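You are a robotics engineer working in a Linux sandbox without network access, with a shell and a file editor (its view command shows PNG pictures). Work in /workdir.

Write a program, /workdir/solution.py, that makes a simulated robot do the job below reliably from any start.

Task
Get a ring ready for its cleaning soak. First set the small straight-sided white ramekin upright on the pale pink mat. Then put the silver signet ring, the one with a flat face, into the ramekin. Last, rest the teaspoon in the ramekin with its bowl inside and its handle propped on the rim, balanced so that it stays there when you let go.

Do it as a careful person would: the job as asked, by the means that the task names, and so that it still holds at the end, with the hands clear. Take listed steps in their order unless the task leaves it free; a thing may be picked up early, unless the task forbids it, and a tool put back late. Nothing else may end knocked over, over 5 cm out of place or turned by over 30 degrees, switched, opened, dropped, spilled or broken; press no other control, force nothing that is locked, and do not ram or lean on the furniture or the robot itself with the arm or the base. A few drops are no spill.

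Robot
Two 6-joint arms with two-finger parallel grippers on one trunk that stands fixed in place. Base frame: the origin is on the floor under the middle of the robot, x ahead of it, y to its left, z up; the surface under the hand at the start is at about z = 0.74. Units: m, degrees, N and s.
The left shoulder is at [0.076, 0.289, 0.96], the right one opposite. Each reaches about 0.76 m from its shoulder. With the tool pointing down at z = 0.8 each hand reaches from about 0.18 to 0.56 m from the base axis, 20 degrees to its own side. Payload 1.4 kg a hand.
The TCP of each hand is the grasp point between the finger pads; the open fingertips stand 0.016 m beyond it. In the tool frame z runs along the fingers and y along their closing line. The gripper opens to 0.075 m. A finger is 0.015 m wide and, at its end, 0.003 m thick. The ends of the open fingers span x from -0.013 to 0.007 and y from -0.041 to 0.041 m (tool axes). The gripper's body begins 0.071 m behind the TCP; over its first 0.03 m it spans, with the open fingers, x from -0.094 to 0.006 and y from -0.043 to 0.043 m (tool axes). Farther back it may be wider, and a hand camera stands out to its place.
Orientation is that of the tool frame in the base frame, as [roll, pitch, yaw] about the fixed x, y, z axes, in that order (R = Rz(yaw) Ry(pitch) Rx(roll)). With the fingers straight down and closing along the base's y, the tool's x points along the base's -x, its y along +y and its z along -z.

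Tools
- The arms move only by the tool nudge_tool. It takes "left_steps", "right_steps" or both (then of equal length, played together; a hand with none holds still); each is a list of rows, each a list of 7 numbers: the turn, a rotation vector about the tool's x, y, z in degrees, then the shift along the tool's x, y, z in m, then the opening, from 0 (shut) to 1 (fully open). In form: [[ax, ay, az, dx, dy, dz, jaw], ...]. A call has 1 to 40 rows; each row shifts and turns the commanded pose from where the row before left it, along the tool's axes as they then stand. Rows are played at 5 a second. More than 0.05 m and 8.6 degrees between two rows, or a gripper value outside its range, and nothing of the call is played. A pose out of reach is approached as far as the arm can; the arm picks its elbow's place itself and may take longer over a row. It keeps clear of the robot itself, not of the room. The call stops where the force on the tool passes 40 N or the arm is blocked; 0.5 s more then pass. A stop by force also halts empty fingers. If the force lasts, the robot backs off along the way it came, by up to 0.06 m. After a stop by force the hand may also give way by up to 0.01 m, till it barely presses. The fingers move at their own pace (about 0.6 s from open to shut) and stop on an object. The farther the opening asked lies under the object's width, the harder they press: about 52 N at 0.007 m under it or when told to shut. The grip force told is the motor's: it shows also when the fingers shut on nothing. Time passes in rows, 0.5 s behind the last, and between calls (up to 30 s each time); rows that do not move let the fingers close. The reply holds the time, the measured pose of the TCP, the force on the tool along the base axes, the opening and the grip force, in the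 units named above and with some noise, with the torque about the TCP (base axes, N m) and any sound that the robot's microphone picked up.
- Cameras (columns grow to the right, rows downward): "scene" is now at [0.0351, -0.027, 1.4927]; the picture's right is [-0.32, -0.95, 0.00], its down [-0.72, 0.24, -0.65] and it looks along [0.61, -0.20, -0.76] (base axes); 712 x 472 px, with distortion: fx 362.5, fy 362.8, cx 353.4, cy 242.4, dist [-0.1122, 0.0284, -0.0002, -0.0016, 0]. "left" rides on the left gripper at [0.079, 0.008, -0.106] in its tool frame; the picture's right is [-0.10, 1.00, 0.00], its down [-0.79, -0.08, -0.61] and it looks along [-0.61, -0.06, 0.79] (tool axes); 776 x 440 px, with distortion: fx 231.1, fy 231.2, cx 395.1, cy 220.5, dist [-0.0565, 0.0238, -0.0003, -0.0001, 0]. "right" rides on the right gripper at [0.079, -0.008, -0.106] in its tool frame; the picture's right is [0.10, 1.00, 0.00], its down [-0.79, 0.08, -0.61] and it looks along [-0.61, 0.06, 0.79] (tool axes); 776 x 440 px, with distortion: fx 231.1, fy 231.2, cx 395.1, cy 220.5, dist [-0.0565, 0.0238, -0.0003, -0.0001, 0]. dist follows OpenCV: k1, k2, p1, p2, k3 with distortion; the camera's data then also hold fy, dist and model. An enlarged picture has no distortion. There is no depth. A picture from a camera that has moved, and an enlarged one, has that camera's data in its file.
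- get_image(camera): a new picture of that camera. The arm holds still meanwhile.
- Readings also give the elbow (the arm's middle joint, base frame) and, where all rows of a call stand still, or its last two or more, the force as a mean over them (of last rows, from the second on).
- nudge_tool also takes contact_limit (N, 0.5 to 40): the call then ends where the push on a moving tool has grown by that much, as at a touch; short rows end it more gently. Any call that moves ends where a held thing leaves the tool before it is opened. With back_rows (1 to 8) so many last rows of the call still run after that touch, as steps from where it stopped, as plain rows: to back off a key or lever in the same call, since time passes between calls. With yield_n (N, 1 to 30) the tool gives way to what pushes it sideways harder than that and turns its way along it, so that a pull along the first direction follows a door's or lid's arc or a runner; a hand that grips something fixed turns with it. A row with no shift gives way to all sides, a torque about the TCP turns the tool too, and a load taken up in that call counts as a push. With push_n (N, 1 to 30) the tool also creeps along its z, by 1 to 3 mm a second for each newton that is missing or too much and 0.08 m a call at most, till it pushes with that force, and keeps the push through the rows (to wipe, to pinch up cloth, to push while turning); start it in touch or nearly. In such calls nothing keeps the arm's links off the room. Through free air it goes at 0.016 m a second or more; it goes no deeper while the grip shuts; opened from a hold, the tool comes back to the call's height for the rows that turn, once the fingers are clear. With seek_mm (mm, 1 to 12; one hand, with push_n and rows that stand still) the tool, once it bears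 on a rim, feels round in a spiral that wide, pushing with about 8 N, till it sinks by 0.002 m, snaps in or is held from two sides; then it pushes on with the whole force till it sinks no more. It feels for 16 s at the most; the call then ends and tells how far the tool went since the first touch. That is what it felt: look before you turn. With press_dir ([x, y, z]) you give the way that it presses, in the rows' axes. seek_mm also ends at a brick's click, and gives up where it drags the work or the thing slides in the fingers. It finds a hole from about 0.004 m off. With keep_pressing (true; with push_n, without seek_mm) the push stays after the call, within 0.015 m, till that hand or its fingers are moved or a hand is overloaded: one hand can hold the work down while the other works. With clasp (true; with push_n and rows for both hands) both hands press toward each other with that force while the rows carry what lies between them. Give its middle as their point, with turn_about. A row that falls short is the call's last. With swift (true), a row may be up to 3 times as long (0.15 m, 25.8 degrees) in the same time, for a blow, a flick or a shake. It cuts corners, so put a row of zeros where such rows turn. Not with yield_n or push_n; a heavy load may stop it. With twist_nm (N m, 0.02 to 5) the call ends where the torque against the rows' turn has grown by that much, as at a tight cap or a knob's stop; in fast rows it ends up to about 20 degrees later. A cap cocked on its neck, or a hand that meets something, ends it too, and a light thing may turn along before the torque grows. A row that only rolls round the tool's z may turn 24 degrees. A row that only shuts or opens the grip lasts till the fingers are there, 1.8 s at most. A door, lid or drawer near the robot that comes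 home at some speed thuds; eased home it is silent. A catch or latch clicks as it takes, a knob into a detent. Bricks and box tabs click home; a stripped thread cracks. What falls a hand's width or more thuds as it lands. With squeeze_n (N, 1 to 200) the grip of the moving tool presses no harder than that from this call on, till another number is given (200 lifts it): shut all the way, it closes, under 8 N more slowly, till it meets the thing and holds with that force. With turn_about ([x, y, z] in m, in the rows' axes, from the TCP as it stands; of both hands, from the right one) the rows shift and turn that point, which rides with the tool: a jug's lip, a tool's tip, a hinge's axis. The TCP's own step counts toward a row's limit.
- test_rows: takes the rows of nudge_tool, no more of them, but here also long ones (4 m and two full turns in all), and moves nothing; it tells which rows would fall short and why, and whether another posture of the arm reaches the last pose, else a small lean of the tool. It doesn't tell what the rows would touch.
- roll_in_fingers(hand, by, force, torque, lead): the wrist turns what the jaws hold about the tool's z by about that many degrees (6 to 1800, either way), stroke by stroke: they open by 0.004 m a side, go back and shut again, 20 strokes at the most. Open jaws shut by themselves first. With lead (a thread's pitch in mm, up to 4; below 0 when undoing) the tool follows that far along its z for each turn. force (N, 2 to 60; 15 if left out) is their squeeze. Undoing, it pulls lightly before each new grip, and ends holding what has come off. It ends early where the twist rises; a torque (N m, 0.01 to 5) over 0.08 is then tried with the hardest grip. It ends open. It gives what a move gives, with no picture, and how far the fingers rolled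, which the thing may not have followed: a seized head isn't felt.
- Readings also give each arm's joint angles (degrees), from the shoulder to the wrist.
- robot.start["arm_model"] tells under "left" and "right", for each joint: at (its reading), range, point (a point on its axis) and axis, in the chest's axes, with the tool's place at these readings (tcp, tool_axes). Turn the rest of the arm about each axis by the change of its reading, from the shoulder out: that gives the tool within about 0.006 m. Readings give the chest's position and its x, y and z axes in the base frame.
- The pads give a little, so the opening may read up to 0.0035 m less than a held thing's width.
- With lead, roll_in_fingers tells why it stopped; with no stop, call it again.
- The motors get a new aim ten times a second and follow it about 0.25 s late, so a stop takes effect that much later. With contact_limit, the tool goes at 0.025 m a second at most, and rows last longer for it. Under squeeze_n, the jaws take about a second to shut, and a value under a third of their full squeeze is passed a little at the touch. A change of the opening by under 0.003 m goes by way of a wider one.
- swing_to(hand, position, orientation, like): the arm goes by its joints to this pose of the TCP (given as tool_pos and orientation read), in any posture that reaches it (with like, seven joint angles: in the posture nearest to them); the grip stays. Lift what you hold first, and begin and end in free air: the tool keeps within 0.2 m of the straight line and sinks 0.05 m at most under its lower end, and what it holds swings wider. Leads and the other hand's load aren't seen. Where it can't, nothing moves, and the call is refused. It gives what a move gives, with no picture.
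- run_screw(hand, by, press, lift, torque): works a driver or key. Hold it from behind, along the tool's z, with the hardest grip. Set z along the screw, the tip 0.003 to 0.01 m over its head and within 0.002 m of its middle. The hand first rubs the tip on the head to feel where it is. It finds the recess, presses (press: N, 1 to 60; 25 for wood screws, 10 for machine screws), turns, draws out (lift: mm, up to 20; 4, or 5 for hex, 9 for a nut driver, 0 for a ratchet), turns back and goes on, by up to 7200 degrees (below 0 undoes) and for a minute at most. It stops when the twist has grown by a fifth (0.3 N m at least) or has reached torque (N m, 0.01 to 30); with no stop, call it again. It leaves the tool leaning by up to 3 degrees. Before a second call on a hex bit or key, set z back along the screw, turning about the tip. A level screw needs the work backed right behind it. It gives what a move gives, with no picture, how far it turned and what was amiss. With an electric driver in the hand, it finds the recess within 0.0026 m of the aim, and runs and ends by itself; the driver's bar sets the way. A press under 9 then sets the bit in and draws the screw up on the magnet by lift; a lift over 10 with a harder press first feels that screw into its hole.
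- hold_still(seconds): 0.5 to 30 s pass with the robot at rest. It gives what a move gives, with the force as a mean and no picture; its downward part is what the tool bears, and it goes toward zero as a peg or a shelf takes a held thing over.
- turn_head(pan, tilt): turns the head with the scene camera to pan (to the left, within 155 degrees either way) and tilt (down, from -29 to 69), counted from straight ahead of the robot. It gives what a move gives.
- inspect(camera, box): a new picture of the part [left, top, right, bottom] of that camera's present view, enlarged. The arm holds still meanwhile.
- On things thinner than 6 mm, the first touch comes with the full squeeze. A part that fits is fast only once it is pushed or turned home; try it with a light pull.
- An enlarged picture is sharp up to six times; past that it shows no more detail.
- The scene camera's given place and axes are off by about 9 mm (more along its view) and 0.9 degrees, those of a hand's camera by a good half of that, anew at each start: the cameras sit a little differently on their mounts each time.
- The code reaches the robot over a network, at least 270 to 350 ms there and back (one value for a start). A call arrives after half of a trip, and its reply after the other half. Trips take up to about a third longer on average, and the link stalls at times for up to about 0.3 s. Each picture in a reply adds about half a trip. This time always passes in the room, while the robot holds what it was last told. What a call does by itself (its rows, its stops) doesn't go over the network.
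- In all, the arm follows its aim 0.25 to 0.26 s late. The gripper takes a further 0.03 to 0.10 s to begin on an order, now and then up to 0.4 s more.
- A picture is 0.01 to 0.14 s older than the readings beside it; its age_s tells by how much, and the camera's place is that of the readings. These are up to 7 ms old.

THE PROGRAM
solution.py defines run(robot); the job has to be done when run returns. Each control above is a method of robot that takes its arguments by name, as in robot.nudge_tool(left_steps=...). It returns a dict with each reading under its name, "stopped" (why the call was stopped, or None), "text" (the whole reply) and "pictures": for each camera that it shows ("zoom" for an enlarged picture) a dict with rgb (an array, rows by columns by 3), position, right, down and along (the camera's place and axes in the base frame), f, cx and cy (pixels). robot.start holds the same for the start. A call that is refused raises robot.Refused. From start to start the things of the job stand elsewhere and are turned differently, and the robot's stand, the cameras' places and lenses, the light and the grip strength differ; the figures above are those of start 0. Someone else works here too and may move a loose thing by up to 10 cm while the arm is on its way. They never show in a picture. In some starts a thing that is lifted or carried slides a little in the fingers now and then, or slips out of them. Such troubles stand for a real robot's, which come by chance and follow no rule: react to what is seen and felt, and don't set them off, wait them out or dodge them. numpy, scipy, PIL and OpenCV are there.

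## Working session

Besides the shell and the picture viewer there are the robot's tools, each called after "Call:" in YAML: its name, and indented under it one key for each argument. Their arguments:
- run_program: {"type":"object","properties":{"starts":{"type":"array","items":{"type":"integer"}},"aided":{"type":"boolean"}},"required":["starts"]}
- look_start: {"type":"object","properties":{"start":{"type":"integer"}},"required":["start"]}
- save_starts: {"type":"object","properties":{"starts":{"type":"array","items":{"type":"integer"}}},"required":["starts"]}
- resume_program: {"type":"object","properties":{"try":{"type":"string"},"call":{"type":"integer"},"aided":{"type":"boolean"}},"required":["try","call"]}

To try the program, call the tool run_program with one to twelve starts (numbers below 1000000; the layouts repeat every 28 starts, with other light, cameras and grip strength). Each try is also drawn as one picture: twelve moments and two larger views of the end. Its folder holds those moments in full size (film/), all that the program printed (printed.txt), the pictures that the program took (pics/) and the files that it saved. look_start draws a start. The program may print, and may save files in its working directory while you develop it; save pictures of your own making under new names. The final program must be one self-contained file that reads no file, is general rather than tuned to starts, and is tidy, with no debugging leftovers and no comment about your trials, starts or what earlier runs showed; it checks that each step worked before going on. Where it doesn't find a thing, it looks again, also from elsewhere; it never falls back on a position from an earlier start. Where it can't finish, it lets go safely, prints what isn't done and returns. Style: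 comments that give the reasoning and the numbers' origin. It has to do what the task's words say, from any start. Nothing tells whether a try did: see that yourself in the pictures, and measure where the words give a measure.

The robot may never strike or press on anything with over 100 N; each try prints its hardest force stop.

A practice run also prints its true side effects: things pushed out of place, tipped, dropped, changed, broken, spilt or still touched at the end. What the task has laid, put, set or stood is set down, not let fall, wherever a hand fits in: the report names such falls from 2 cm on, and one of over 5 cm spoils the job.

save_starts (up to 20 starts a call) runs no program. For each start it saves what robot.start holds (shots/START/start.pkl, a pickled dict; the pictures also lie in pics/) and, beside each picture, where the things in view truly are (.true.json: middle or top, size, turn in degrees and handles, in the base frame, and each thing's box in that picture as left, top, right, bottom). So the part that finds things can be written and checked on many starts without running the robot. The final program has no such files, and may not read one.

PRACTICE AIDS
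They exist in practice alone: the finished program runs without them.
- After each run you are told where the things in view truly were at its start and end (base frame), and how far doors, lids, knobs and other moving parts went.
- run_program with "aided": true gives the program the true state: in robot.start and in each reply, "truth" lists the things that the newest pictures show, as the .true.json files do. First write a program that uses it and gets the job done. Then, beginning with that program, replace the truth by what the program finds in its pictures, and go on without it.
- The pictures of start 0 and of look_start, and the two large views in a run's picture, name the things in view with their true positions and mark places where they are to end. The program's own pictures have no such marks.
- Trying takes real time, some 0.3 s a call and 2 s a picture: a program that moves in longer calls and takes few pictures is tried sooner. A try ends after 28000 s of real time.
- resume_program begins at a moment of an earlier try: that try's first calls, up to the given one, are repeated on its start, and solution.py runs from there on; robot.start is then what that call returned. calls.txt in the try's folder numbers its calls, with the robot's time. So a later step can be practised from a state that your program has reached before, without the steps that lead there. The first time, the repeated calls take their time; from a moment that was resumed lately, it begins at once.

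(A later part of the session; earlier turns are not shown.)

```bash
cd /workdir && cat src/c_arm.py src/d_bench.py
```

```text
# ---------------------------------------------------------------- arms

class Arm:
    """One arm. Its poses are true ones: the readings, corrected by its errors.

    The errors are the offsets of the six joints, and the shift of the bench as the head
    camera sees it. A Kalman filter learns them from the hand's pictures of the mats.
    """
    JOINTS = [0, 1, 3, 4, 5, 6]                 # of the seven readings; the third never moves
    # How large the errors are, and how much they change between two postures, by a fit to many pictures.
    DOUBT = np.diag([1.3, 0.5, 0.5, 2.0, 2.0, 2.0, 0.012, 0.012, 0.003]) ** 2
    DRIFT = np.diag([0.2, 0.1, 0.1, 0.3, 0.3, 0.3, 0.002, 0.002, 0.0012]) ** 2
    BEARING = 8                                 # N upward; friction alone reads up to 4

    def __init__(self, robot, side):
        self.robot, self.side = robot, side
        model = robot.start['arm_model'][side]
        chest, origin = np.array(robot.start['chest axes']).T, np.array(robot.start['chest position'])
        self.zero, self.limits = (np.array(model[key])[self.JOINTS] for key in ('at', 'range'))
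        self.pivots = np.array(model['point'])[self.JOINTS] @ chest.T + origin
        self.hinges = np.array(model['axis'])[self.JOINTS] @ chest.T
        self.hinges /= np.linalg.norm(self.hinges, axis=1, keepdims=True)
        self.shoulder = self.pivots[0]
        self.tool_zero = Rotation.from_matrix(chest @ np.array(model['tool_axes']).T).as_matrix()
        self.tip_zero = chest @ model['tcp'] + origin + self.tool_zero @ TIP
        self.errors, self.doubt = np.zeros(9), self.DOUBT
        self.jaw, self.located, self.astray = FULL_OPENING, False, False
        self.read(robot.start)
        self.aim = (self.tip, self.tool)
        # The camera's place and axes in the hand's frame, as told; calibrate() corrects the place.
        view, hand = View(robot.start['pictures'][side]), self.tool @ DOWN
        self.lens, self.lens_axes = (view.position - self.tip) @ hand, hand.T @ view.axes
        self.lens_error, self.calibrated = np.zeros(3), False
        self.calibrate(view)

    def read(self, reply):
        self.tool = Rotation.from_euler('xyz', reply[self.side + '_orientation'], degrees=True).as_matrix()
        self.tip = reply[self.side + '_tool_pos'] + self.tool @ TIP
        self.angles = np.array(reply[self.side + '_joint angles'])[self.JOINTS]
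        self.opening, self.push = reply[self.side + '_gripper_width'], reply[self.side + '_ft_force'][2]

    def correction(self, angles, errors):
        """The shift and the turn from the hand as read to the true hand, in this posture."""
        tips, tools = self.forward(np.array([angles, angles + errors[:6]]))[:2]
        return tips[1] - tips[0] + errors[6:], tools[1] @ tools[0].T

    @property
    def pose(self):
        shift, skew = self.correction(self.angles, self.errors)
        return self.unwind(as_pose(self.tip + shift, skew @ self.tool @ DOWN))

    def unwind(self, poses):
        """Poses with the heading counted from the way that the arm points, as the wrist turns."""
        poses = np.array(poses, float)
        outward = bearing(poses[..., :3] - self.shoulder)
        poses[..., 3] = outward + wrap(poses[..., 3] - outward)
        return poses

    def forward(self, angles):
        """For rows of joint angles: the tips, the tool frames, and the joints' pivots and axes."""
        matrix, offset = np.tile(np.eye(3), (len(angles), 1, 1)), np.zeros((len(angles), 3))
        pivots, hinges = [], []
        for pivot, hinge, angle in zip(self.pivots, self.hinges, (angles - self.zero).T):
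            pivots.append(matrix @ pivot + offset)
            hinges.append(matrix @ hinge)
            matrix = matrix @ turn(np.outer(angle, hinge))
            offset = pivots[-1] - matrix @ pivot
        return (matrix @ self.tip_zero + offset, matrix @ self.tool_zero,
                np.stack(pivots, 1), np.stack(hinges, 1))

    def inverse(self, poses):
        """Joint angles for rows of poses, and by how much each pose is missed.

        Damped least squares, led there from the first posture so that elbow and wrist never flip.
        A radian of error counts as 0.2 m, the length of the hand.
        """
        angles, home = np.tile(self.zero, (len(poses), 1)), np.r_[self.tip_zero, 0, 0, 0]
        for share in np.minimum(np.arange(1, 21) / 10, 1):
            goal = home + (self.unwind(poses) - home) * share
            tips, tools, pivots, hinges = self.forward(angles + self.errors[:6])
            twist = turn_vector(frame(goal) @ DOWN @ tools.swapaxes(1, 2))
            error = np.hstack([goal[:, :3] - self.errors[6:] - tips, 0.2 * np.radians(twist)])
            effect = np.concatenate([np.cross(hinges, tips[:, None] - pivots), 0.2 * hinges], 2)
            step = np.linalg.solve(effect @ effect.swapaxes(1, 2) + 2e-4 * np.eye(6), effect @ error[..., None])
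            angles = np.clip(angles + np.clip(np.degrees(step[..., 0]), -20, 20), *self.limits.T)
        return angles, np.linalg.norm(error, axis=1)

    def play(self, aims, **options):
        """Command a row for each aim, which is a (tip, tool frame) as the readings would give it."""
        rows = []
        for (last_tip, last_tool), (tip, tool) in zip([self.aim, *aims], aims):
            shift = (tip - tool @ TIP - last_tip + last_tool @ TIP) @ last_tool
            rows.append(np.r_[turn_vector(last_tool.T @ tool), shift, min(1, self.jaw / FULL_OPENING)].tolist())
        reply = self.robot.nudge_tool(**{self.side + '_steps': rows}, **options)
        self.read(reply)
        self.aim = aims[-1]
        if reply['stopped'] or 'out of reach' in reply['text']:
            # A call that ends early leaves the command about where the hand is.
            self.aim, self.astray = (self.tip, self.tool), True
            raise Setback(f"the {self.side} arm stopped ({reply['stopped'] or 'out of reach'})")

    def regain(self):
        """Rows are relative, so after a stop the command is made known again by an absolute move."""
        if self.astray:
            tip, tool = self.aim
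            self.read(self.robot.swing_to(
                hand=self.side, position=(tip - tool @ TIP).tolist(), like=np.insert(self.angles, 2, 0).tolist(),
                orientation=Rotation.from_matrix(tool).as_euler('xyz', degrees=True).tolist()))
            self.astray = False

    def grip(self, opening, **options):
        self.jaw = opening
        self.play([self.aim], **options)

    def nudge(self, offset):
        self.play([(self.aim[0] + offset, self.aim[1])])

    def move(self, *goals, step=0.02):
        """Go through the poses in straight lines, by at most step and 6 degrees a row."""
        path = [self.pose]
        for goal in self.unwind(goals):
            way = goal - path[-1]
            count = int(np.ceil(max(np.linalg.norm(way[:3]) / step, np.abs(way[3:]).sum() / 6, 1)))
            path += list(path[-1] + np.outer(np.arange(1, count + 1) / count, way))
        path = np.array(path)

        # Friction leaves each joint behind its aim, by the angles below as measured on
        # slow sweeps; the shoulder's grows with its load. Aiming that much further in the
        # way that each joint last turned cuts the error at rest from about 10 mm to 2.
        angles = self.inverse(path)[0]
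        lag = np.tile([0.22, 0.25, 0.33, 0.35, 0.33, 0.28], (len(path), 1))
        lag[:, 1] += 0.85 * np.abs(np.sin(np.radians(angles[:, 1])))
        sense = np.zeros_like(angles)
        for k in range(1, len(path)):
            sense[k] = np.clip(sense[k - 1] + (angles[k] - angles[k - 1]) / 0.15, -1, 1)
        true, aimed = self.forward(angles + self.errors[:6]), self.forward(angles + sense * lag)
        tips = path[:, :3] - self.errors[6:] + aimed[0] - true[0]
        tools = aimed[1] @ true[1].swapaxes(1, 2) @ frame(path) @ DOWN
        aims = list(zip(tips, tools))
        for first in range(1, len(aims), 40):
            self.play(aims[first:first + 40])

    def swing(self, goal):
        """Go to a pose on a spiral round the shoulder, which a straight line might graze."""
        ends = self.unwind([self.pose, goal])
        way = np.linspace(*ends, 6)
        offsets = ends[:, :3] - self.shoulder
        radius, angle = np.linspace(*apart(ends, self.shoulder), 6), np.radians(np.linspace(*bearing(offsets), 6))
        way[:, :2] = self.shoulder[:2] + radius[:, None] * np.c_[np.cos(angle), np.sin(angle)]
        self.move(*way[1:], step=0.035)

    def settle(self, pose):
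        """Work off what friction has left of the sideways error, down to 1.5 mm."""
        for _ in range(3):
            if apart(self.pose, pose) > 0.0015:
                self.nudge(np.r_[(pose - self.pose)[:2], 0].clip(-0.006, 0.006))

    def touch_down(self, pose):
        """Go down to a pose at which something should bear on a surface, and on until it does.

        A hand that bears stops following its aim. The soft arm presses with about 1 N per mm,
        so the force tells of a thing that has slid in the fingers and bears early.
        """
        self.move(raised(pose, 0.015), raised(pose, 0.009), step=0.007)
        if self.push > self.BEARING:
            return
        self.settle(pose)
        self.nudge([0, 0, np.clip(pose[2] - self.pose[2], -0.011, -0.003)])
        for _ in range(4):
            height = self.tip[2]
            if self.push < self.BEARING:
                self.nudge([0, 0, -0.003])
            if height - self.tip[2] < 0.001:
                break

    def calibrate(self, view):
        """Find where the camera truly sits, from the dark fingers' outline in its picture."""
        pieces = []
        for finger, sense in zip(finger_corners(self.opening), (-1, 1)):
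            # Down the outer front edge, across the tip, and up the inner back edge.
            corners = np.r_[finger[3::-1, 1], finger[0, :1], finger[:2, 2]][::sense]
            pieces += [edges(corners, 0.001)] + 3 * [edges(finger[0, 1::-1][::sense], 0.0008)]
        outline = np.concatenate(pieces)
        brightness = np.log(cv2.GaussianBlur(view.rgb.max(2), (0, 0), 0.7) + 60)
        error, _, fitting = fit_edges(brightness, lambda x: view.project(outline, self.lens + x, self.lens_axes),
                                      np.eye(3) * 0.02 ** 2, (18, 10, 5, 2),
                                      lambda finger, around: around - finger > 0.3)
        if fitting.mean() > 0.6:
            self.lens_error, self.calibrated = error, True

    def locate(self, view, angles, landmarks):
        """Learn from the landmarks, if any, in a picture taken in this posture, and correct its camera."""
        hand = view.axes @ self.lens_axes.T
        tip, lens = view.position - hand @ self.lens, self.lens + self.lens_error

        def scene(x):
            shift, skew = self.correction(angles, self.errors + x)
            return tip + shift + skew @ hand @ lens, skew @ hand @ self.lens_axes, landmarks

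        if landmarks is not None:
            spans = (20, 10, 4, 2) if self.located else (40, 25, 10, 4, 2)
            change, doubt, fitting = fit_mats(view, scene, self.doubt + self.DRIFT, spans)
            if fitting.sum() > 40:      # a quarter of a metre of edge
                self.errors, self.doubt, self.located = self.errors + change, doubt, True
        view.position, view.axes, _ = scene(np.zeros(9))

    def look(self, landmarks=None):
        """A picture of the hand's camera. Given the landmarks, it also locates the arm anew."""
        view = View(self.robot.get_image(camera=self.side)['pictures'][self.side])
        if not self.calibrated and self.opening > 0.04:
            self.calibrate(view)
        self.locate(view, self.angles, landmarks)
        for finger in view.project(finger_corners(self.opening), self.lens + self.lens_error, self.lens_axes):
            for piece in np.concatenate([finger[:-1], finger[1:]], 1):
                cv2.fillConvexPoly(view.clear, cv2.convexHull(np.rint(piece).astype(np.int32)), 0)
        return view


def nearer(arms, spot):
    return min(arms, key=lambda arm: apart(arm.shoulder, spot))


# ---------------------------------------------------------------- the bench

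class Bench:
    """What the head camera shows at one time: the mats, the clutter, and close-ups on demand."""
    PIXEL, HALF, CENTRE = 0.002, 0.7, np.array([0.3, 0.0])      # the maps cover both arms' reach

    def __init__(self, robot):
        self.robot, self.tiles = robot, {}
        self.view = view = View(robot.get_image(camera='scene')['pictures']['scene'])
        self.told_axes, rough = view.axes, guess_mats(view)

        # The mats' known sizes also tell the camera's height and slant. What is left of its
        # error only shifts the whole bench, and the arms' own corrections take that up.
        def mats(x):
            return rough + x[:6].reshape(2, 3) @ np.eye(6)[[0, 1, 3]]

        def scene(x):
            return (view.position + [0, 0, x[6]], turn([x[7], x[8], 0]) @ self.told_axes,
                    np.concatenate([place(*pair) for pair in zip(mats(x), MAT_OUTLINES)]))

        change, _, fitting = fit_mats(view, scene, np.diag([0.05, 0.05, 10] * 2 + [0.03, 3, 3]) ** 2, (10, 5, 3, 2))
        view.position, view.axes, outline = scene(change)
        # A mat may reach under the robot's plate, so only edges really seen serve as landmarks.
        self.mats, self.landmarks = mats(change), outline[fitting]
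        self.trusted = fitting.sum() > 230      # of 400 points; one mat alone gives at most 200
        self.map_clutter()

    def map_clutter(self):
        """Map the low things on the mats (rulers, small parts) and the high ones round them."""
        self.points = square(self.CENTRE, self.HALF, self.PIXEL, MAT)
        warmth = self.view.resample(self.view.warmth(), self.points, np.nan)
        beyond = np.array([beyond_mat(*pair, self.points) for pair in zip(self.mats, MAT_SIZES)])
        self.on_mat = beyond.min(0) < 0.006
        odd = np.isnan(warmth)
        for on_it in beyond < -0.005:
            odd |= on_it & (np.abs(warmth - np.median(warmth[on_it & ~odd])) > 0.12)
        rgb = cv2.GaussianBlur(self.view.resample(self.view.rgb, self.points, 0), (0, 0), 0.7)
        self.low = self.on_mat & (odd | (np.hypot(*np.gradient(np.log(rgb.sum(2) + 60))) > 0.03))
        # Wood has grain and seams of its own, so on it only a loss of yellow counts: clear
        # boxes and brown stands keep about half of it, the palest planks three quarters.
        yellow = rgb[..., :2].mean(2) - rgb[..., 2]
        dull = (yellow < 0.68 * np.median(yellow[~self.on_mat & (beyond.min(0) < 0.03)])).astype(np.uint8)
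        self.high = ~self.on_mat & (cv2.morphologyEx(dull, cv2.MORPH_OPEN, np.ones((3, 3))) > 0)

    def clearances(self, outline, ramekin):
        """Functions that tell how far points are from any clutter, and from high clutter.

        The thing with this outline and the ramekin are no clutter.
        """
        own = np.zeros_like(self.low)
        own[self.index(outline)] = True
        own = binary_fill_holes(distance_transform_edt(~own) * self.PIXEL < 0.011)      # with its shadow
        others = ~own & (apart(self.points, ramekin) > 0.055)
        high = self.high & others
        rooms = [distance_transform_edt(~taken) * self.PIXEL for taken in (high | self.low & others, high)]
        return [lambda points, room=room: room[self.index(points)] for room in rooms]

    def index(self, points):
        index = np.rint((points[..., :2] - self.points[0, 0, :2]) / self.PIXEL).astype(int)
        return tuple(np.moveaxis(np.clip(index, 0, len(self.points) - 1), -1, 0))

    def off_mats(self, points):
        return np.min([beyond_mat(*pair, points) for pair in zip(self.mats, MAT_SIZES)], 0)

    def level(self, points):
        """The mean height of what lies under the points: a thing may lie across a mat's edge."""
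        return np.where(self.off_mats(points) < 0, MAT, TABLE).mean()

    def close_up(self, spot, times):
        """An enlarged picture round a spot."""
        key = (*np.round(spot[:2], 3), times)
        if key not in self.tiles:
            whole = np.array(self.view.rgb.shape[1::-1])
            size = whole // times
            corner = np.clip(self.view.project(spot[:3]) - size / 2, 0, whole - size).astype(int)
            box = np.r_[corner, corner + size].tolist()
            view = View(self.robot.inspect(camera='scene', box=box)['pictures']['zoom'])
            view.position, view.axes = self.view.position, self.view.axes @ self.told_axes.T @ view.axes
            self.tiles[key] = view
        return self.tiles[key]

    def spots(self, first):
        """Middles for threefold close-ups, each about 0.35 by 0.5 m, outward from the first."""
        spots = grid([0.3, 0.48, 0.66], np.arange(-0.6, 0.61, 0.3), MAT)
        spots = spots[(self.off_mats(spots) < 0.32) & (apart(spots, first) > 0.05)]
        return [first, *spots[np.argsort(apart(spots, first))]]
```

```bash
cd /workdir && cat src/e_job.py
```

```text
# ---------------------------------------------------------------- the things

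def rated(holds, tilt, cost=0):
    """Hand poses in a thing's frame, with a seventh column of costs that favour this tilt and no lean."""
    return np.c_[holds, cost + np.abs(holds[:, 4] - tilt) / 15 + np.abs(holds[:, 5]) / 12]


def on_the_surface(holds):
    """Lift holds so that the lowest corner of the slanted fingertips just meets the surface."""
    holds[:, 2] = -place(holds * [0, 0, 0, 1, 1, 1], finger_corners(0.005)[:, 0])[..., 2].min((1, 2))
    return holds


# The ramekin is as wide as the open jaws, so its wall is pinched, 21 mm deep. At 20 degrees
# of tilt the slanting finger is even about the vertical, and fits a round cup best.
RIM_HOLDS = compose(grid(0, 0, 0, range(0, 360, 15), 0, 0)[:, None],
                    grid(0, [-0.033, 0.033], 0.014, 0, [12, 20, 28], 0)).reshape(-1, 6)
# A tilted fingertip is low at its front corner only, and would ride over the ring's thin
# band elsewhere. So the hand stands forward by 1 mm for each 6 degrees of tilt.
RING_HOLDS = on_the_surface(np.concatenate(
    [compose(grid(0, 0, 0, range(0, 360, 15), 0, 0), np.array([tilt / 6000, 0, 0, 0, tilt, 0]))
     for tilt in range(-35, 41, 5)]))
# To be propped, the spoon is taken far enough back for the fingers to stay outside the rim,
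# and with its bowl toward the camera.
PROP_HOLDS = on_the_surface(grid(0.064, 0, 0, 0, [-5, 0, 5, 10, 15], 0))
# To be fetched, it is taken from either end and with as much slant as the reach needs, best
# where its handle arches highest. Further back the handle is too low for much lean.
NECK_HOLDS = on_the_surface(grid(0.050, 0, 0, [0, 180], range(-20, 41, 5), range(-30, 31, 6)))
TAIL_HOLDS = on_the_surface(grid([0.066, 0.082, 0.098], 0, 0, [0, 180], range(-20, 41, 5), [-6, 0, 6]))
# Shut fingers can slant further, and draw a spoon that is out of reach nearer by its bowl.
BOWL_HOLDS = raised(on_the_surface(grid(0, 0, 0, range(0, 360, 15), range(0, 41, 10), range(-50, 51, 10))), 0.002)

# holds: for the step itself; fetch_holds: for bringing it within the other arm's reach
# opening: of the jaws on the way down; widths: what they may read on it; squeeze: N
# top: its height where it is gripped
# lift: how high it is carried, which leaves room to slide down in the fingers without dragging
Thing = namedtuple('Thing', 'name shape holds fetch_holds opening widths squeeze top lift')
RAMEKIN = Thing('ramekin', RAMEKIN_SHAPE, rated(RIM_HOLDS, 20), rated(RIM_HOLDS, 20),
                0.030, (0.003, 0.015), 50, RIM, 0.040)
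RING = Thing('ring', RING_SHAPE, rated(RING_HOLDS[np.abs(RING_HOLDS[:, 4] - 12) < 15], 5), rated(RING_HOLDS, 5),
             0.042, (0.018, 0.032), 25, 0.008, 0.018)
SPOON = Thing('spoon', SPOON_SHAPE, rated(PROP_HOLDS, 0),
              np.r_[rated(NECK_HOLDS, 10), rated(TAIL_HOLDS, 10, 40 * (TAIL_HOLDS[:, 0] - 0.05))],
              0.026, (0.001, 0.012), 40, 0.012, 0.018)
FAR_SPOON = SPOON._replace(holds=rated(BOWL_HOLDS, 20), opening=0, widths=(-0.002, 0.003))

# The propped spoon in the ramekin's frame. Its bowl's tip is on the floor at the wall, as
# far from the handle's side as it can be, which keeps its weight inside the rim.
PROPPED = np.array([-0.005, 0, FLOOR + 0.004, 0, 19, 0])
# A spoon that has tipped over the rim, with its handle's end on the mat.
TIPPED = np.array([0.000, 0, 0.044, 0, -22, 0])

# Costs. An ordinary move costs under 15; rather than make a risky one, a thing is laid aside first.
RISKY, IMPOSSIBLE = 25, 100
# The soft arm sags by up to 10 mm on its way. Over the ramekin, that leaves 10 mm above the rim
# and keeps any fall into it under 5 cm; it leaves 20 mm above the 40 mm high bead boxes.
RAMEKIN_LIFT, CLUTTER_LIFT = 0.046, 0.070
TRAVEL_HEIGHT, PARK_HEIGHT = 0.92, 0.955
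# Ways to survey: the bearings at which the left and right arm are parked, and the head's
# pan beside the mats. The right arm stays turned inward, away from the tall stands beside it.
VIEWPOINTS = [(60, 80, 0), (100, 20, 15), (10, 80, -15)]


class Planner:
    """Chooses the arm, the hold and the exact goal for moving one thing."""

    def __init__(self, job, thing, pose, ramekin):
        self.arms, self.bench, self.failed, self.thing, self.pose = job.arms, job.bench, job.failed, thing, pose
        self.ramekin = None if thing is RAMEKIN else ramekin
        self.any_room, self.high_room = self.bench.clearances(outline_of(thing.shape, pose), ramekin)

    def room(self, points, high_only=False):
        """How far points are from clutter and from the ramekin."""
        room = (self.high_room if high_only else self.any_room)(points)
        return room if self.ramekin is None else np.minimum(room, apart(points, self.ramekin) - RIM_OUTSIDE).clip(0)

    def effort(self, arm, hands, bend=22):
        """The cost of hand poses: strain on the arm, and nearness to clutter.

        The strain is greatest some 5 cm above them, on the way in and out. An elbow bent
        by 22 degrees leaves 10 mm of reach for corrections, one bent by 40 leaves 30.
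        """
        shape, hands = hands.shape[:-1], hands.reshape(-1, 6)
        angles, miss = arm.inverse(raised(hands, 0.05))
        leeway = np.minimum(angles - arm.limits[:, 0], arm.limits[:, 1] - angles).min(1)
        corners = finger_corners(self.thing.opening)
        tips = place(hands, corners[:, 0].reshape(-1, 3))
        body = place(hands, np.r_[corners[:, 2:].reshape(-1, 3), CAMERA_BOX])
        height = body[..., 2] - TABLE
        barred = (miss > 0.001) | (leeway < 4) | (angles[:, 2] < bend) | (height < 0.004).any(1)
        cost = IMPOSSIBLE * barred + np.maximum(45 - angles[:, 2], 0) / 12 + (angles[:, 5] / 100) ** 2
        cost += np.maximum(14 - leeway, 0) / 5
        # The plate under the robot's shoulders reaches to x = 0.17 at a height of 0.87 to 0.89.
        # The head camera may misplace the bench by up to 0.02, so the cost rises over that span either side.
        cost += IMPOSSIBLE * ((0.19 - body[..., 0]) / 0.04 * (body[..., 2] < 0.91)).max(1).clip(0)
        # Tall stands line the pink mat's outer end, and their branches hang over it at the wrist's
        # height to within 0.14 of its middle. The wrist is 0.12 wide.
        blue, pink = self.bench.mats[:, :3]
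        outward = (arm.forward(angles)[2][:, 4] - pink) @ (pink - blue) / apart(pink, blue)
        cost += np.maximum(outward - 0.02, 0) / 0.01
        # Fingertips that go right down want 8 mm of room. The hand wants 12 mm from the 40 mm high boxes.
        cost += 4 * np.maximum(1 - self.room(tips) / 0.008, 0).max(1) * (hands[:, 2] < MAT + FLOOR)
        cost += (np.where(height < 0.048, 8, 0.5) * np.maximum(1 - self.room(body, True) / 0.012, 0)).max(1)
        # Tilted back, the gripper's body comes down almost as far as the fingertips, and would shove a box.
        base = place(hands, corners[:, -1].reshape(-1, 3))
        cost += 50 * (np.maximum(1 - self.room(base, True) / 0.025, 0) * (base[..., 2] < TABLE + 0.055)).max(1)
        return cost.reshape(shape)

    def crowding(self, poses):
        """The cost of laying the thing at these poses: it wants 25 mm of bare mat all round."""
        outlines = outline_of(self.thing.shape, poses)[..., 0, :]
        return (3 * np.maximum(1 - self.room(outlines).min(-1) / 0.025, 0)
                + 6 * (self.bench.off_mats(outlines).max(-1) > 0))

    def route(self, holds, goals, goal_costs, limit=IMPOSSIBLE):
        """The cheapest (arm, hold, goal), or None if all cost more than the limit."""
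        best, least = None, limit
        for arm in self.arms:
            hands = compose(self.pose, holds[:, :6])
            costs = holds[:, 6] + self.effort(arm, hands)
            if self.thing is RAMEKIN:           # held by its leading wall, it can't droop into a mat's edge
                costs += 1 - np.cos(np.radians(bearing(hands - self.pose) - bearing(goals.mean(0) - self.pose)))
            for _, failed in self.failed:       # what has not worked is tried another way
                alike = np.abs(wrap(hands - failed)[:, 3:]).max(1) < 8
                costs += (apart(hands, failed) < 0.01) * np.where(alike, 1, 0.4)
            good = np.argsort(costs)[:min(30, (costs < IMPOSSIBLE).sum())]
            if len(good):
                total = costs[good, None] + goal_costs + self.effort(arm, compose(goals, holds[good, None, :6]), 40)
                i, j = np.unravel_index(total.argmin(), total.shape)
                if total[i, j] < least:
                    best, least = (arm, holds[good[i], :6], goals[j]), total[i, j]
        return best

    def lay_aside(self, destination):
        """A route to a bare spot from which the arm nearer the destination can do the step."""
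        fetcher, finisher = nearer(self.arms, self.pose), nearer(self.arms, destination)
        spots = square(destination, 0.4, 0.02, MAT).reshape(-1, 3)
        spots = spots[(self.bench.off_mats(spots) < -0.02) & (self.room(spots) > 0.015)
                      & (apart(spots, finisher.shoulder) < 0.52) & (apart(spots, destination) > 0.1)]
        poses = (np.c_[spots, 0 * spots][:, None] + grid(0, 0, 0, range(0, 360, 20), 0, 0)).reshape(-1, 6)
        costs = self.crowding(poses) + 10 * np.maximum(apart(poses, fetcher.shoulder) - 0.5, 0)
        keep = np.argsort(costs)[:1500]
        hold = self.thing.holds[self.thing.holds[:, 6].argmin(), :6]
        poses, costs = poses[keep], costs[keep] + self.effort(finisher, compose(poses[keep], hold))
        keep = np.argsort(costs)[:120]
        if self.thing.shape.round:              # turning it would gain nothing
            poses[:, 3] = self.pose[3]
        return self.route(self.thing.fetch_holds, poses[keep], costs[keep]) if len(keep) else None

    def carry_path(self, arm, hold, goal):
        """Hand poses on the way to the goal: low, so that a slip does no harm, and bent round high clutter."""
        start, end = arm.pose, arm.unwind(compose(goal, hold))
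        share = np.linspace(0, 1, 5 + int(apart(start, end) / 0.02))[:, None]
        bends = np.array([0, 0.04, 0.08, 0.12])
        paths = start + share * (end - start) + np.sin(np.pi * share) * grid(-bends, 0, 0, 0, 0, 0)[:, None]
        corners = finger_corners(0.02).reshape(-1, 3)
        low = place(start, corners)[:, 2] < start[2] + 0.035    # the rest passes over the boxes anyway
        load = np.r_[outline_of(self.thing.shape, invert(hold))[:, 0], corners[low]]
        near = maximum_filter(self.high_room(place(paths, load)).min(-1) < 0.015, (1, 3))
        barred = self.effort(arm, raised(paths, 0.03)) >= IMPOSSIBLE
        best = (near.sum(1) + 10 * barred.sum(1) + 20 * bends).argmin()
        hands, lift = paths[best], np.where(near[best], CLUTTER_LIFT, self.thing.lift)
        if self.ramekin is not None:
            close = apart(place(hands, load), self.ramekin).min(-1) < RIM_OUTSIDE + 0.03
            lift = np.where(maximum_filter(close, 3), np.maximum(lift, RAMEKIN_LIFT), lift)
        hands[:, 2] += lift
        return hands


# ---------------------------------------------------------------- the job

STEPS = ['setting the ramekin on the pink mat', 'putting the ring into it', 'propping the spoon on its rim']


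class Job:
    def __init__(self, robot):
        self.robot = robot
        self.arms = [Arm(robot, side) for side in ('left', 'right')]
        self.parked = {}                # the bearing at which each resting arm stands
        self.viewpoint, self.pan, self.head = 0, 0.0, None
        self.last_seen, self.mistaken, self.failed = {}, [], []
        self.bench, self.ring_inside = None, False
        self.undone = STEPS

    # ---- looking

    def park(self, arm):
        """Fold an arm up beside its shoulder, out of the head camera's sight of the mats."""
        angle = VIEWPOINTS[self.viewpoint][self.arms.index(arm)]
        if self.parked.get(arm.side) == angle:
            return
        if arm.pose[2] < TRAVEL_HEIGHT - 0.01:
            arm.move(self.over(arm, arm.pose), step=0.03)
        arm.jaw = 0.02
        arm.swing(compose(np.r_[arm.shoulder[:2], PARK_HEIGHT, angle, 0, 0], np.r_[0.125, np.zeros(5)]))
        arm.regain()
        self.parked[arm.side] = angle

    @staticmethod
    def over(arm, hand):
        """A pose at travel height on the way between the park and a pose at the bench."""
        inward = min(0.3, max(0, 1 - 0.36 / apart(hand, arm.shoulder)))
        return np.r_[hand[:2] + inward * (arm.shoulder - hand[:3])[:2], TRAVEL_HEIGHT, hand[3], hand[4:] / 2]

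    def elsewhere(self, reason):
        """A setback after which the bench is surveyed from the next viewpoint."""
        self.viewpoint = (self.viewpoint + 1) % len(VIEWPOINTS)
        return Setback(reason)

    def survey(self):
        for arm in self.arms:
            self.park(arm)
        for side_glance in (0, 0, 35, -35):
            head = self.pan + VIEWPOINTS[self.viewpoint][2] + side_glance
            if head != self.head:
                self.robot.turn_head(pan=float(head), tilt=62)      # takes in the bench from x = 0.1 on
                self.head = head
            bench = Bench(self.robot)
            if bench.trusted:
                break
            self.pan = float(np.clip(bearing(bench.mats[:, :2].mean(0)), -60, 60))
        else:
            raise self.elsewhere('the mats are not to be seen')
        self.bench = bench
        for arm in self.arms:
            if not arm.located:
                arm.locate(View(self.robot.start['pictures'][arm.side]), arm.zero, bench.landmarks)

    def search(self, thing, view, spot):
        """The best fit of a thing that lies flat near the spot, as (lead over clutter's score, pose).

        Only the work area counts, up to 0.35 round the mats. That leaves out the plain
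        silver band, which lies by the ultrasonic cleaner, 0.5 from them.
        """
        chart, fits = Chart(view, spot, 0.26, MAT + thing.shape.level), []
        for pose, score in chart.anywhere(thing.shape, lambda points: self.bench.off_mats(points) < 0.35):
            doubts = sum(name == thing.name and apart(pose, other) < 0.02 for name, other in self.mistaken)
            fits.append((score - thing.shape.clutter - 0.04 * doubts, pose))
        lead, pose = max(fits, key=itemgetter(0), default=(0, None))
        if lead > 0:
            pose[2] = self.bench.level(outline_of(thing.shape, pose))
            pose = chart.near(thing.shape, pose, 0.0045)[0]
        return lead, pose

    def look_down(self, spot):
        """A picture from the nearer hand, held high enough to clear everything on the mats."""
        arm = nearer(self.arms, spot)
        outward = np.r_[arm.shoulder[:2], 0.88, np.clip(bearing(spot[:3] - arm.shoulder), -50, 50), 0, 0]
        distance = np.clip(apart(spot, arm.shoulder) + 0.05, 0.25, 0.44)
        try:
            self.reach(arm, compose(outward, np.r_[distance, np.zeros(5)]), FULL_OPENING)
            return arm.look(self.bench.landmarks)
        finally:
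            self.park(arm)

    def find(self, thing):
        """Search the head camera's close-ups, from where the thing last was, and then with the hands'."""
        first, best = self.last_seen.get(thing.name, self.bench.mats[0]), (0, None)
        for spot in self.bench.spots(first):
            if best[0] < 0.08:          # a narrow lead counts only if no other place has a better one
                best = max(best, self.search(thing, self.bench.close_up(spot, 3), spot), key=itemgetter(0))
        for spot in [first, *self.bench.mats]:
            if best[0] <= 0:            # in a hand's slanting view, look-alikes score up to 0.08 more
                lead, pose = self.search(thing, self.look_down(spot), spot)
                best = (lead - 0.08, pose)
        if best[0] <= 0:
            raise self.elsewhere(f'the {thing.name} is not to be seen')
        self.last_seen[thing.name] = best[1]
        return best[1]

    @staticmethod
    def ring_in(view, ramekin):
        chart = Chart(view, ramekin, 0.08, ramekin[2] + FLOOR)
        pose, score = chart.near(RING_SHAPE, raised(ramekin, FLOOR), 0.0195, ramekin)
        return score > RING_SHAPE.least and apart(pose, ramekin) < FLOOR_RADIUS - 0.008

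    @staticmethod
    def spoon_at(view, ramekin):
        """The pose of a spoon that leans on the ramekin, inward or outward, or None."""
        chart, fits = Chart(view, ramekin, 0.2, ramekin[2] + RIM), []
        headings = ramekin + grid(0, 0, 0, range(0, 360, 3), 0, 0)[:, None]
        for usual, slides in ((PROPPED, np.arange(-0.002, 0.015, 0.002)), (TIPPED, np.arange(-0.006, 0.03, 0.002))):
            poses = compose(headings, usual + grid(slides, np.arange(-0.012, 0.013, 0.002), 0, 0, 0, 0))
            fits.append(chart.refine(SPOON_SHAPE, poses.reshape(-1, 6), ramekin))
        pose, score = max(fits, key=itemgetter(1))
        return pose if score > SPOON_SHAPE.least else None

    @staticmethod
    def confirm(view, thing, pose, reach, share=1):
        """The pose of a thing that should be within reach of this one, by its parts in sight.

        A fit with only the given share of the usual score leaves the pose as it is.
        """
        chart = Chart(view, pose, 0.15, pose[2] + thing.shape.level)
        parts = [part for part in thing.shape.parts if chart.seen[chart.trace(place(pose, part[0]))[0]].mean() > 0.4]
        if parts:
            found, score = chart.near(thing.shape._replace(parts=parts), pose, reach)
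            if score > thing.shape.least:
                return found
            if score < share * thing.shape.least:
                raise Setback(f'the {thing.name} is not where it was')
        return pose

    # ---- handling

    def reach(self, arm, hand, opening):
        self.parked.pop(arm.side, None)
        arm.jaw = opening
        arm.swing(self.over(arm, hand))
        arm.move(hand, step=0.025)

    @staticmethod
    def check_grip(arm, thing):
        if not thing.widths[0] < arm.opening < thing.widths[1]:
            raise Setback(f'the {thing.name} is not in the fingers')

    def pick_up(self, arm, thing, pose, hold):
        """Close in on the thing with a look from two heights, and grip it. Returns its pose."""
        def above(gap):
            return raised(compose(pose, hold), thing.top - hold[2] + gap)

        self.reach(arm, above(0.05), FULL_OPENING)
        expected = pose
        try:
            pose = self.confirm(arm.look(self.bench.landmarks), thing, expected, 0.018)
        except Setback:
            self.mistaken.append((thing.name, expected))
            raise
        if arm.inverse(above(0.035)[None])[0][0, 2] < 15:       # a straighter elbow loses control
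            arm.errors[6:8] += (expected - pose)[:2]            # so that the next plan allows for it
            raise Setback(f'the {thing.name} is just out of reach')
        arm.grip(thing.opening)
        arm.move(above(0.035), above(0.015), step=0.012)
        pose = self.confirm(arm.look(), thing, pose, 0.0045, 0.6)       # a view this low fits less well
        grip = compose(pose, hold)
        # Of leaning fingers only the lower one is down, and it rises by this much as they close.
        rise = max(thing.opening - 0.005, 0) / 2 * abs(np.sin(np.radians(grip[5])))
        if thing is RAMEKIN:
            arm.move(above(0.004), grip, step=0.007)
        else:                           # only some millimetres high, so the fingertips go right down
            arm.touch_down(raised(grip, rise))
        high = arm.pose[2] - grip[2]
        if high > rise + 0.009:         # more than a mat's edge and a ruler account for
            raise Setback(f'the fingers came down on something beside the {thing.name}')
        if rise > 0.0015:
            arm.jaw = 0.012
            arm.move(raised(grip, high - rise))
        arm.grip(0, squeeze_n=thing.squeeze)
        self.check_grip(arm, thing)
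        return pose

    def carry(self, arm, planner, hold, goal):
        arm.move(*planner.carry_path(arm, hold, goal))
        self.check_grip(arm, planner.thing)

    def set_down(self, arm, thing, hold, goal):
        arm.look(self.bench.landmarks)
        arm.touch_down(compose(goal, hold))
        arm.grip(thing.opening)

    def put_inside(self, arm, thing, hold, goal, ramekin):
        """Lower the ring or the spoon into the ramekin, as the hand's camera sees it, and let go."""
        view = arm.look(self.bench.landmarks)
        goal = goal + self.confirm(view, RAMEKIN, ramekin, 0.015) - ramekin
        if thing is RING:
            # At the rim the thickening fingers almost fill the ramekin. So it is they that are
            # centred in it, and they open by 3 mm a side only.
            hand = compose(goal, hold)
            hand[:2] += (goal[:3] - place(hand, finger_corners(arm.opening)[:, 2]).mean((0, 1)))[:2]
            arm.move(raised(hand, RIM), raised(hand, 0.018), step=0.007)
            arm.settle(hand)
            arm.nudge([0, 0, hand[2] + 0.001 - arm.pose[2]])
            arm.grip(arm.opening + 0.007)
            return
        # The bowl goes down 7 mm short of its place, clear of the wall, and moves up to that at the bottom.
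        home = compose(goal, self.spoon_hold(arm, view, hold))
        clear = home + np.r_[0.007 * frame(goal * [0, 0, 0, 1, 0, 0])[:, 0], 0, 0, 0]
        arm.move(raised(clear, RIM), raised(clear, 0.010), raised(home, 0.004), raised(home, -0.001), step=0.005)
        arm.grip(thing.opening)

    @staticmethod
    def spoon_hold(arm, view, hold):
        """How the spoon is held now. Between flat pads it can slide and droop, but hardly swerve."""
        slips = grid(np.arange(-0.012, 0.0121, 0.001), [-0.001, 0, 0.001], 0, range(-3, 4), range(-8, 25, 4), 0)
        poses = compose(arm.pose, compose(slips, invert(hold)))
        middle = poses.mean(0)
        scores = Chart(view, middle, 0.08, middle[2] + SPOON_SHAPE.level).score(HELD_SPOON_SHAPE, poses)
        # A droop looks much like a slide, and is the rarer of the two.
        best = (scores - 0.008 * np.abs(slips[:, 4]) - 3 * np.abs(slips[:, 0])).argmax()
        if scores[best] < HELD_SPOON_SHAPE.least:
            raise Setback('the spoon has shifted in the fingers')
        return compose(invert(poses[best]), arm.pose)

    def withdraw(self, arm, thing):
        """Let go of whatever may still be between the fingers, and rise straight up."""
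        if arm.jaw == 0:
            arm.grip(thing.opening)
        hand = arm.pose
        if hand[2] < MAT + 0.06:
            top = raised(hand, MAT + 0.075 - hand[2])
            if arm.angles[2] < 30:      # a stretched arm has to come in a little as it rises
                top[:2] += 0.03 * (arm.shoulder - hand[:3])[:2]
            arm.move(raised(hand, 0.01), top, step=0.012)

    def draw_nearer(self, pose, ramekin):
        """Draw a spoon that lies far off 8 cm toward the nearer shoulder. False if that can't be done."""
        shoulder = nearer(self.arms, pose).shoulder
        planner, swerves = Planner(self, FAR_SPOON, pose, ramekin), np.arange(-40, 41, 20)
        ways = np.radians(bearing(shoulder - pose[:3]) + swerves)
        goals = pose + 0.08 * np.c_[np.cos(ways), np.sin(ways), np.zeros((len(ways), 4))]
        route = planner.route(FAR_SPOON.holds, goals, planner.crowding(goals) + np.abs(swerves) / 40)
        if not route or apart(shoulder, pose) < 0.58:           # nearer in, the finger would meet the mat
            return False
        arm, hold, goal = route
        self.failed.clear()
        try:
            self.pick_up(arm, FAR_SPOON, pose, hold)
            arm.move(compose(goal, hold), step=0.01)
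        finally:
            self.withdraw(arm, FAR_SPOON)
        return True

    def transfer(self, thing, pose, goals, ramekin):
        """Take a thing to one of the goals, or else within reach of the arm that can."""
        self.failed = [(spot, hand) for spot, hand in self.failed if apart(spot, pose) < 0.025]
        planner = Planner(self, thing, pose, ramekin)
        route = direct = goals is not None and planner.route(thing.holds, goals, 0, RISKY)
        if not direct or len(self.failed) > 1:          # it has twice failed where the thing lies
            route = planner.lay_aside(ramekin if goals is None else goals[0]) or direct
            if thing is SPOON and (not route or len(self.failed) > 1) and self.draw_nearer(pose, ramekin):
                return
        if not route:
            raise self.elsewhere(f'no arm can get at the {thing.name}')
        arm, hold, goal = route
        try:
            self.failed.append((pose, compose(pose, hold)))     # unless the thing gets away from here
            pose = self.pick_up(arm, thing, pose, hold)
            self.last_seen[thing.name] = goal
            try:
                self.carry(arm, planner, hold, goal)
                if route is direct and thing is not RAMEKIN:
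                    self.put_inside(arm, thing, hold, goal, ramekin)
                else:
                    self.set_down(arm, thing, hold, goal)
            except Setback:
                if arm.jaw == 0 and arm.opening > thing.widths[0]:      # still held: back where it lay
                    self.carry(arm, planner, hold, pose)
                    self.set_down(arm, thing, hold, pose)
                    self.last_seen[thing.name] = pose
                raise
        finally:
            self.withdraw(arm, thing)

    # ---- deciding

    def place_for_ramekin(self, pose):
        """The barest place near the middle of the pink mat, a little toward the other mat if free."""
        blue, pink = self.bench.mats
        steps = np.arange(-0.04, 0.041, 0.01)
        places = np.r_[pink[:3], 0, 0, 0] + grid(steps, steps, 0, 0, 0, 0)
        wished = pink + 0.025 * (blue - pink) / apart(blue, pink)
        crowding = Planner(self, RAMEKIN, pose, pose).crowding(places)
        return places[(crowding + 30 * apart(places, wished)).argmin()]

    def next_step(self):
        """Survey the bench and do the first step that is not done. True once all are."""
        self.survey()
        all_ways = grid(0, 0, 0, range(0, 360, 15), 0, 0)
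        ramekin = self.find(RAMEKIN)
        on_mat = beyond_mat(self.bench.mats[1], MAT_SIZES[1], ramekin[:3]) < -RIM_OUTSIDE - 0.03
        leaning = None
        if on_mat or self.ring_inside:
            view = self.bench.close_up(ramekin, 4)
            rim = Chart(view, ramekin, 0.08, ramekin[2] + RIM)
            if rim.near(RAMEKIN_SHAPE, ramekin, 0.006)[1] < RAMEKIN_SHAPE.least:
                raise self.elsewhere('the head camera cannot see into the ramekin')
            leaning = self.spoon_at(view, ramekin)
            # The spoon's bowl may hide a ring that has been seen in there.
            self.ring_inside = self.ring_in(view, ramekin) or (self.ring_inside and leaning is not None)
        propped = leaning is not None and leaning[4] > 0
        self.undone = [step for step, done in zip(STEPS, (on_mat, self.ring_inside, propped)) if not done]
        if not self.undone:
            return True
        if leaning is not None:
            self.transfer(SPOON, leaning, None, ramekin)
        elif not on_mat:
            self.transfer(RAMEKIN, ramekin, self.place_for_ramekin(ramekin) + all_ways, ramekin)
        elif not self.ring_inside:
            ring = self.find(RING)
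            if apart(ring, ramekin) > RIM_INSIDE:
                self.transfer(RING, ring, raised(ramekin, FLOOR) + all_ways, ramekin)
            else:
                self.ring_inside = True
        else:
            self.transfer(SPOON, self.find(SPOON), compose(ramekin + all_ways, PROPPED), ramekin)
        return False


def run(robot):
    job = Job(robot)
    for _ in range(20):                 # six rounds do when nothing goes wrong
        try:
            if job.next_step():
                print('Done: the ramekin is on the pink mat, with the ring in it and the spoon propped on its rim.')
                return
        except (Setback, robot.Refused) as trouble:
            print(f'Looking again, as {trouble}.')
    print('Not done: ' + '; '.join(job.undone) + '.')
```

```bash
cd /workdir && cat dev/t103.py; cat dev/fin.py; ls runs/027_start103 runs/027_start103/pics | head -120; cat runs/027_start103/printed.txt
```

```text
from fin import *
run='027_start103'; rb=Rb(run,67,103%28); job=P.Job(rb); job.bench=b=P.Bench(rb)
job.last_seen['ramekin']=np.r_[0.33,-0.22,P.MAT,0,0,0]
ram=job.find(P.RAMEKIN); rb.n=69; job.last_seen['spoon']=np.r_[0.57,0.13,P.MAT,0,0,0]; sp=max([job.search(P.SPOON,b.close_up(np.r_[0.57+k/100,0.13,P.MAT],3),np.r_[0.57,0.13,P.MAT]) for k in range(4)],key=lambda x:x[0])[1]; print(fp(ram),fp(sp),fp(b.mats[0]))
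pl=P.Planner(job,P.SPOON,sp,ram); goals=P.compose(ram+all_ways,P.PROPPED)
r=pl.route(P.SPOON.holds,goals,0,P.RISKY); k='D' if r else 'A'; r=r or pl.lay_aside(goals[0]); print(k,r[0].side,fp(r[1]),fp(r[2]))
hand=P.compose(sp,r[1]); print(fp(hand),pl.effort(r[0],hand[None]))
c=np.r_[P.finger_corners(0.026)[:,2:].reshape(-1,3),P.CAMERA_BOX]; pts=P.place(hand,c); print(pts[[12,13,14,15,28,29,30,31]].round(3))
# the bar's ends, by rays from this head picture, for a height of 0.875
v=b.view
for px in [(160+62*0.6,100+105*0.6),(160+147*0.6,100+107*0.6)]:
    g=P.square([0.55,0.3],0.25,0.002,0.875).reshape(-1,3); print('bar',g[np.linalg.norm(v.project(g)-px,axis=1).argmin()].round(3))
for px in [(160+87*0.6,100+155*0.6),(160+164*0.6,100+175*0.6)]:
    g=P.square([0.55,0.3],0.25,0.002,0.748).reshape(-1,3); print('base',g[np.linalg.norm(v.project(g)-px,axis=1).argmin()].round(3))
cv2.imwrite('/workdir/v/a.jpg',cv2.resize(topview(b,[pts,P.place(hand,P.finger_corners(0.075)[:,2:].reshape(-1,3))])[0:230,50:330,::-1],None,fx=2.5,fy=2.5,interpolation=cv2.INTER_NEAREST))
# offline helpers for runs of the clean build (pics/ only)
import sys,json,glob,pickle; sys.path.insert(0,'/workdir/dev')
from off import *
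from spy import fp
def pic(run,n):
    f=glob.glob('/workdir/runs/%s/pics/%03d_*.json'%(run,n))[0]
    p=json.load(open(f)); p['rgb']=cv2.imread(f[:-4]+'png')[...,::-1]; return p
class Rb:
    def __init__(s,run,n,start): s.run,s.n=run,n; s.start=pickle.load(open('/workdir/shots/%s/start.pkl'%start,'rb'))
    def get_image(s,camera): return {'pictures':{'scene':pic(s.run,s.n)}}
    def inspect(s,camera,box): s.n+=1; return {'pictures':{'zoom':pic(s.run,s.n)}}
all_ways=P.grid(0,0,0,range(0,360,15),0,0)
runs/027_start103:
calls.txt
film
film.png
pics
printed.txt
solution.py

runs/027_start103/pics:
000_left.json
000_left.png
000_right.json
000_right.png
000_scene.json
000_scene.png
005_scene.json
005_scene.png
006_zoom.json
006_zoom.png
010_right.json
010_right.png
014_right.json
014_right.png
019_right.json
019_right.png
033_scene.json
033_scene.png
034_zoom.json
034_zoom.png
035_zoom.json
035_zoom.png
036_zoom.json
036_zoom.png
040_right.json
040_right.png
044_right.json
044_right.png
054_right.json
054_right.png
067_scene.json
067_scene.png
068_zoom.json
068_zoom.png
069_zoom.json
069_zoom.png
070_zoom.json
070_zoom.png
071_zoom.json
071_zoom.png
072_zoom.json
072_zoom.png
074_zoom.json
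074_zoom.png
078_left.json
078_left.png
082_left.json
082_left.png
087_scene.json
087_scene.png
088_zoom.json
088_zoom.png
089_zoom.json
089_zoom.png
090_zoom.json
090_zoom.png
091_zoom.json
091_zoom.png
092_zoom.json
092_zoom.png
093_zoom.json
093_zoom.png
095_zoom.json
095_zoom.png
096_zoom.json
096_zoom.png
097_zoom.json
097_zoom.png
098_zoom.json
098_zoom.png
099_zoom.json
099_zoom.png
100_zoom.json
100_zoom.png
102_zoom.json
102_zoom.png
103_zoom.json
103_zoom.png
104_zoom.json
104_zoom.png
105_zoom.json
105_zoom.png
106_zoom.json
106_zoom.png
107_zoom.json
107_zoom.png
111_left.json
111_left.png
114_left.json
114_left.png
124_left.json
124_left.png
135_scene.json
135_scene.png
136_zoom.json
136_zoom.png
137_zoom.json
137_zoom.png
138_zoom.json
138_zoom.png
139_zoom.json
139_zoom.png
143_right.json
143_right.png
146_right.json
146_right.png
155_right.json
155_right.png
162_scene.json
162_scene.png
163_zoom.json
Looking again, as the spoon is not where it was.
Done: the ramekin is on the pink mat, with the ring in it and the spoon propped on its rim.
```

```bash
cd /workdir && cat dev/replan.py dev/diffs.py; ls dev
```

```text
# replans every logged TRANSFER of the given runs with the present code
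import sys,re; sys.path.insert(0,'/workdir/dev'); sys.path.insert(0,'/workdir')
from off import *
from spy import fp
class Rb: start=pickle.load(open('/workdir/shots/9/start.pkl','rb'))
job=P.Job(Rb); all_ways=P.grid(0,0,0,range(0,360,15),0,0)
def pp(s):
    v=[float(x) for x in s.replace('|',' ').split()]; return np.r_[np.array(v[:3])/1e3,v[3:]]
for run in sys.argv[2:]:
    run=run.split('/')[-1]; R=load(run); L=open('/workdir/runs/'+run+'/out.txt').read().split('\n'); ram=None; seen=set()
    for k,l in enumerate(L):
        m=re.search(r'pic (\d+) scene $',l)
        if m: n=int(m[1]); ram=None
        m=re.search(r'fit ramekin \S+ \((.*)\)',l)
        if m and ram is None: ram=pp(m[1])
        m=re.search(r'TRANSFER (\w+) \((.*)\)',l)
        if m and m[1] in sys.argv[1] and m[1] not in seen:
            seen.add(m[1]); job.bench=bench(run,R[n]); th=getattr(P,m[1].upper()); pose=pp(m[2]); pl=P.Planner(job,th,pose,ram)
            goals={'spoon':lambda:P.compose(ram+all_ways,P.PROPPED),'ring':lambda:P.raised(ram,P.FLOOR)+all_ways,'ramekin':lambda:job.place_for_ramekin(ram)+all_ways}[th.name]()
            r=pl.route(th.holds,goals,0,P.RISKY); kind='D' if r else 'A'; r=r or pl.lay_aside(goals[0])
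            old=[x for x in L[k+1:k+3] if 'ROUTE' in x and 'None' not in x]
            o=re.sub(r"['(),]|hold|goal|\.\d",'',old[0].split(m[1])[1]) if old else ''
            new='None' if not r else re.sub(r"['(),]|\.\d",'','%s %s %s'%(r[0].side,fp(r[1]),fp(r[2])))
            print(run[4:].ljust(8),m[1][:4],kind,new.ljust(48),'' if new.split()==o.split() else ' was'+o)
# first against last survey picture of each run: red where they differ
import sys,glob,json,cv2,numpy as np
ims=[]
for d in sys.argv[1:]:
    fs=sorted(glob.glob(d+'/pics/*_scene.png'))[1:]
    ax=lambda f:np.array(json.load(open(f[:-3]+'json'))['along'])
    first=[f for f in fs if np.abs(ax(f)-ax(fs[-1])).max()<0.01][0]
    a,b=[cv2.GaussianBlur(cv2.imread(f),(0,0),1).astype(np.float32) for f in (first,fs[-1])]
    m=np.abs(np.log(a+30)-np.log(b+30)).mean(2)>0.13
    im=(b*0.55+60).astype(np.uint8); im[m]=(0,0,255)
    im=cv2.resize(im[30:370,90:640],(260,160),interpolation=cv2.INTER_AREA); cv2.putText(im,d.split('/')[-1].replace('_start',' '),(3,12),0,0.45,(255,255,0),1); ims.append(im)
while len(ims)%6: ims.append(np.zeros_like(ims[0]))
cv2.imwrite('v/a.jpg',np.vstack([np.hstack(ims[i:i+6]) for i in range(0,len(ims),6)]))
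__pycache__
base.py
bundle.py
c1.pkl
c2.pkl
c_feat.py
c_look.py
c_plot.py
cands.py
costs.py
diffs.py
e1.py
e2.py
e3.py
e30.py
e31.py
e32.py
ed.py
ends.py
eyes.py
fin.py
kin.py
lg.sh
lm.py
margins.py
mont.py
motion.py
off.py
picks.py
plan_test.py
prog.py
prog_old.py
reg.py
replan.py
replay.py
ringbad.py
ringeval.py
ringset.pkl
ringset.py
ringstat.py
show.py
slips.py
spy.py
t103.py
t118.py
t6.py
tail.py
tail_drag.py
tail_park.py
trim.sh
```

```bash
cd /workdir && sed -i 's/for k in range(4)\]/for k in range(3)]/' dev/t103.py && python3 dev/t103.py; sed -n 66,90p runs/027_start103/calls.txt | cut -c1-220; python3 - <<'E'
import cv2,numpy as np
r='/workdir/runs/027_start103/pics/'
a=cv2.imread(r+'067_scene.png')[60:300,120:420]; b=cv2.imread(r+'087_scene.png')[60:300,120:420]
c=cv2.imread(r+'078_left.png'); d=cv2.imread(r+'082_left.png')
top=np.hstack([cv2.resize(x,(600,480)) for x in (a,b)])
bot=np.hstack([cv2.resize(x,(600,340)) for x in (c,d)])
cv2.imwrite('/workdir/v/b.jpg',np.vstack([top,bot]))
E
```

```text
(334.5 -213.8 744.0 | 0 0 0) (537.7 272.7 744.0 | 95 0 0) (306.7 131.6 744.0 | 89 0 0)
A left (50.0 0.0 3.0 | 180 5 30) (349.5 6.2 744.0 | 100 0 0)
(533.1 322.4 747.0 | -85 5 30) [3.9235]
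[[0.478 0.331 0.815]
 [0.452 0.329 0.8  ]
 [0.483 0.23  0.823]
 [0.457 0.228 0.808]
 [0.5   0.333 0.828]
 [0.526 0.335 0.843]
 [0.505 0.232 0.836]
 [0.531 0.235 0.851]]
bar [0.576 0.39  0.875]
bar [0.57  0.256 0.875]
base [0.578 0.398 0.748]
base [0.534 0.256 0.748]
66 113.6 s nudge_tool
67 116.0 s nudge_tool
68 119.9 s nudge_tool
69 120.2 s get_image
70 121.6 s inspect
71 122.3 s inspect
72 123.8 s inspect
73 125.1 s inspect
74 126.4 s inspect
75 127.7 s inspect
76 129.0 s inspect
77 130.3 s inspect
78 131.6 s inspect
79 132.7 s inspect
80 134.0 s inspect
81 135.2 s inspect
82 136.3 s inspect
83 137.5 s inspect
84 138.7 s inspect
85 139.8 s inspect
86 141.0 s inspect
87 142.1 s inspect
88 151.3 s nudge_tool
89 154.2 s nudge_tool
90 154.6 s get_image
```

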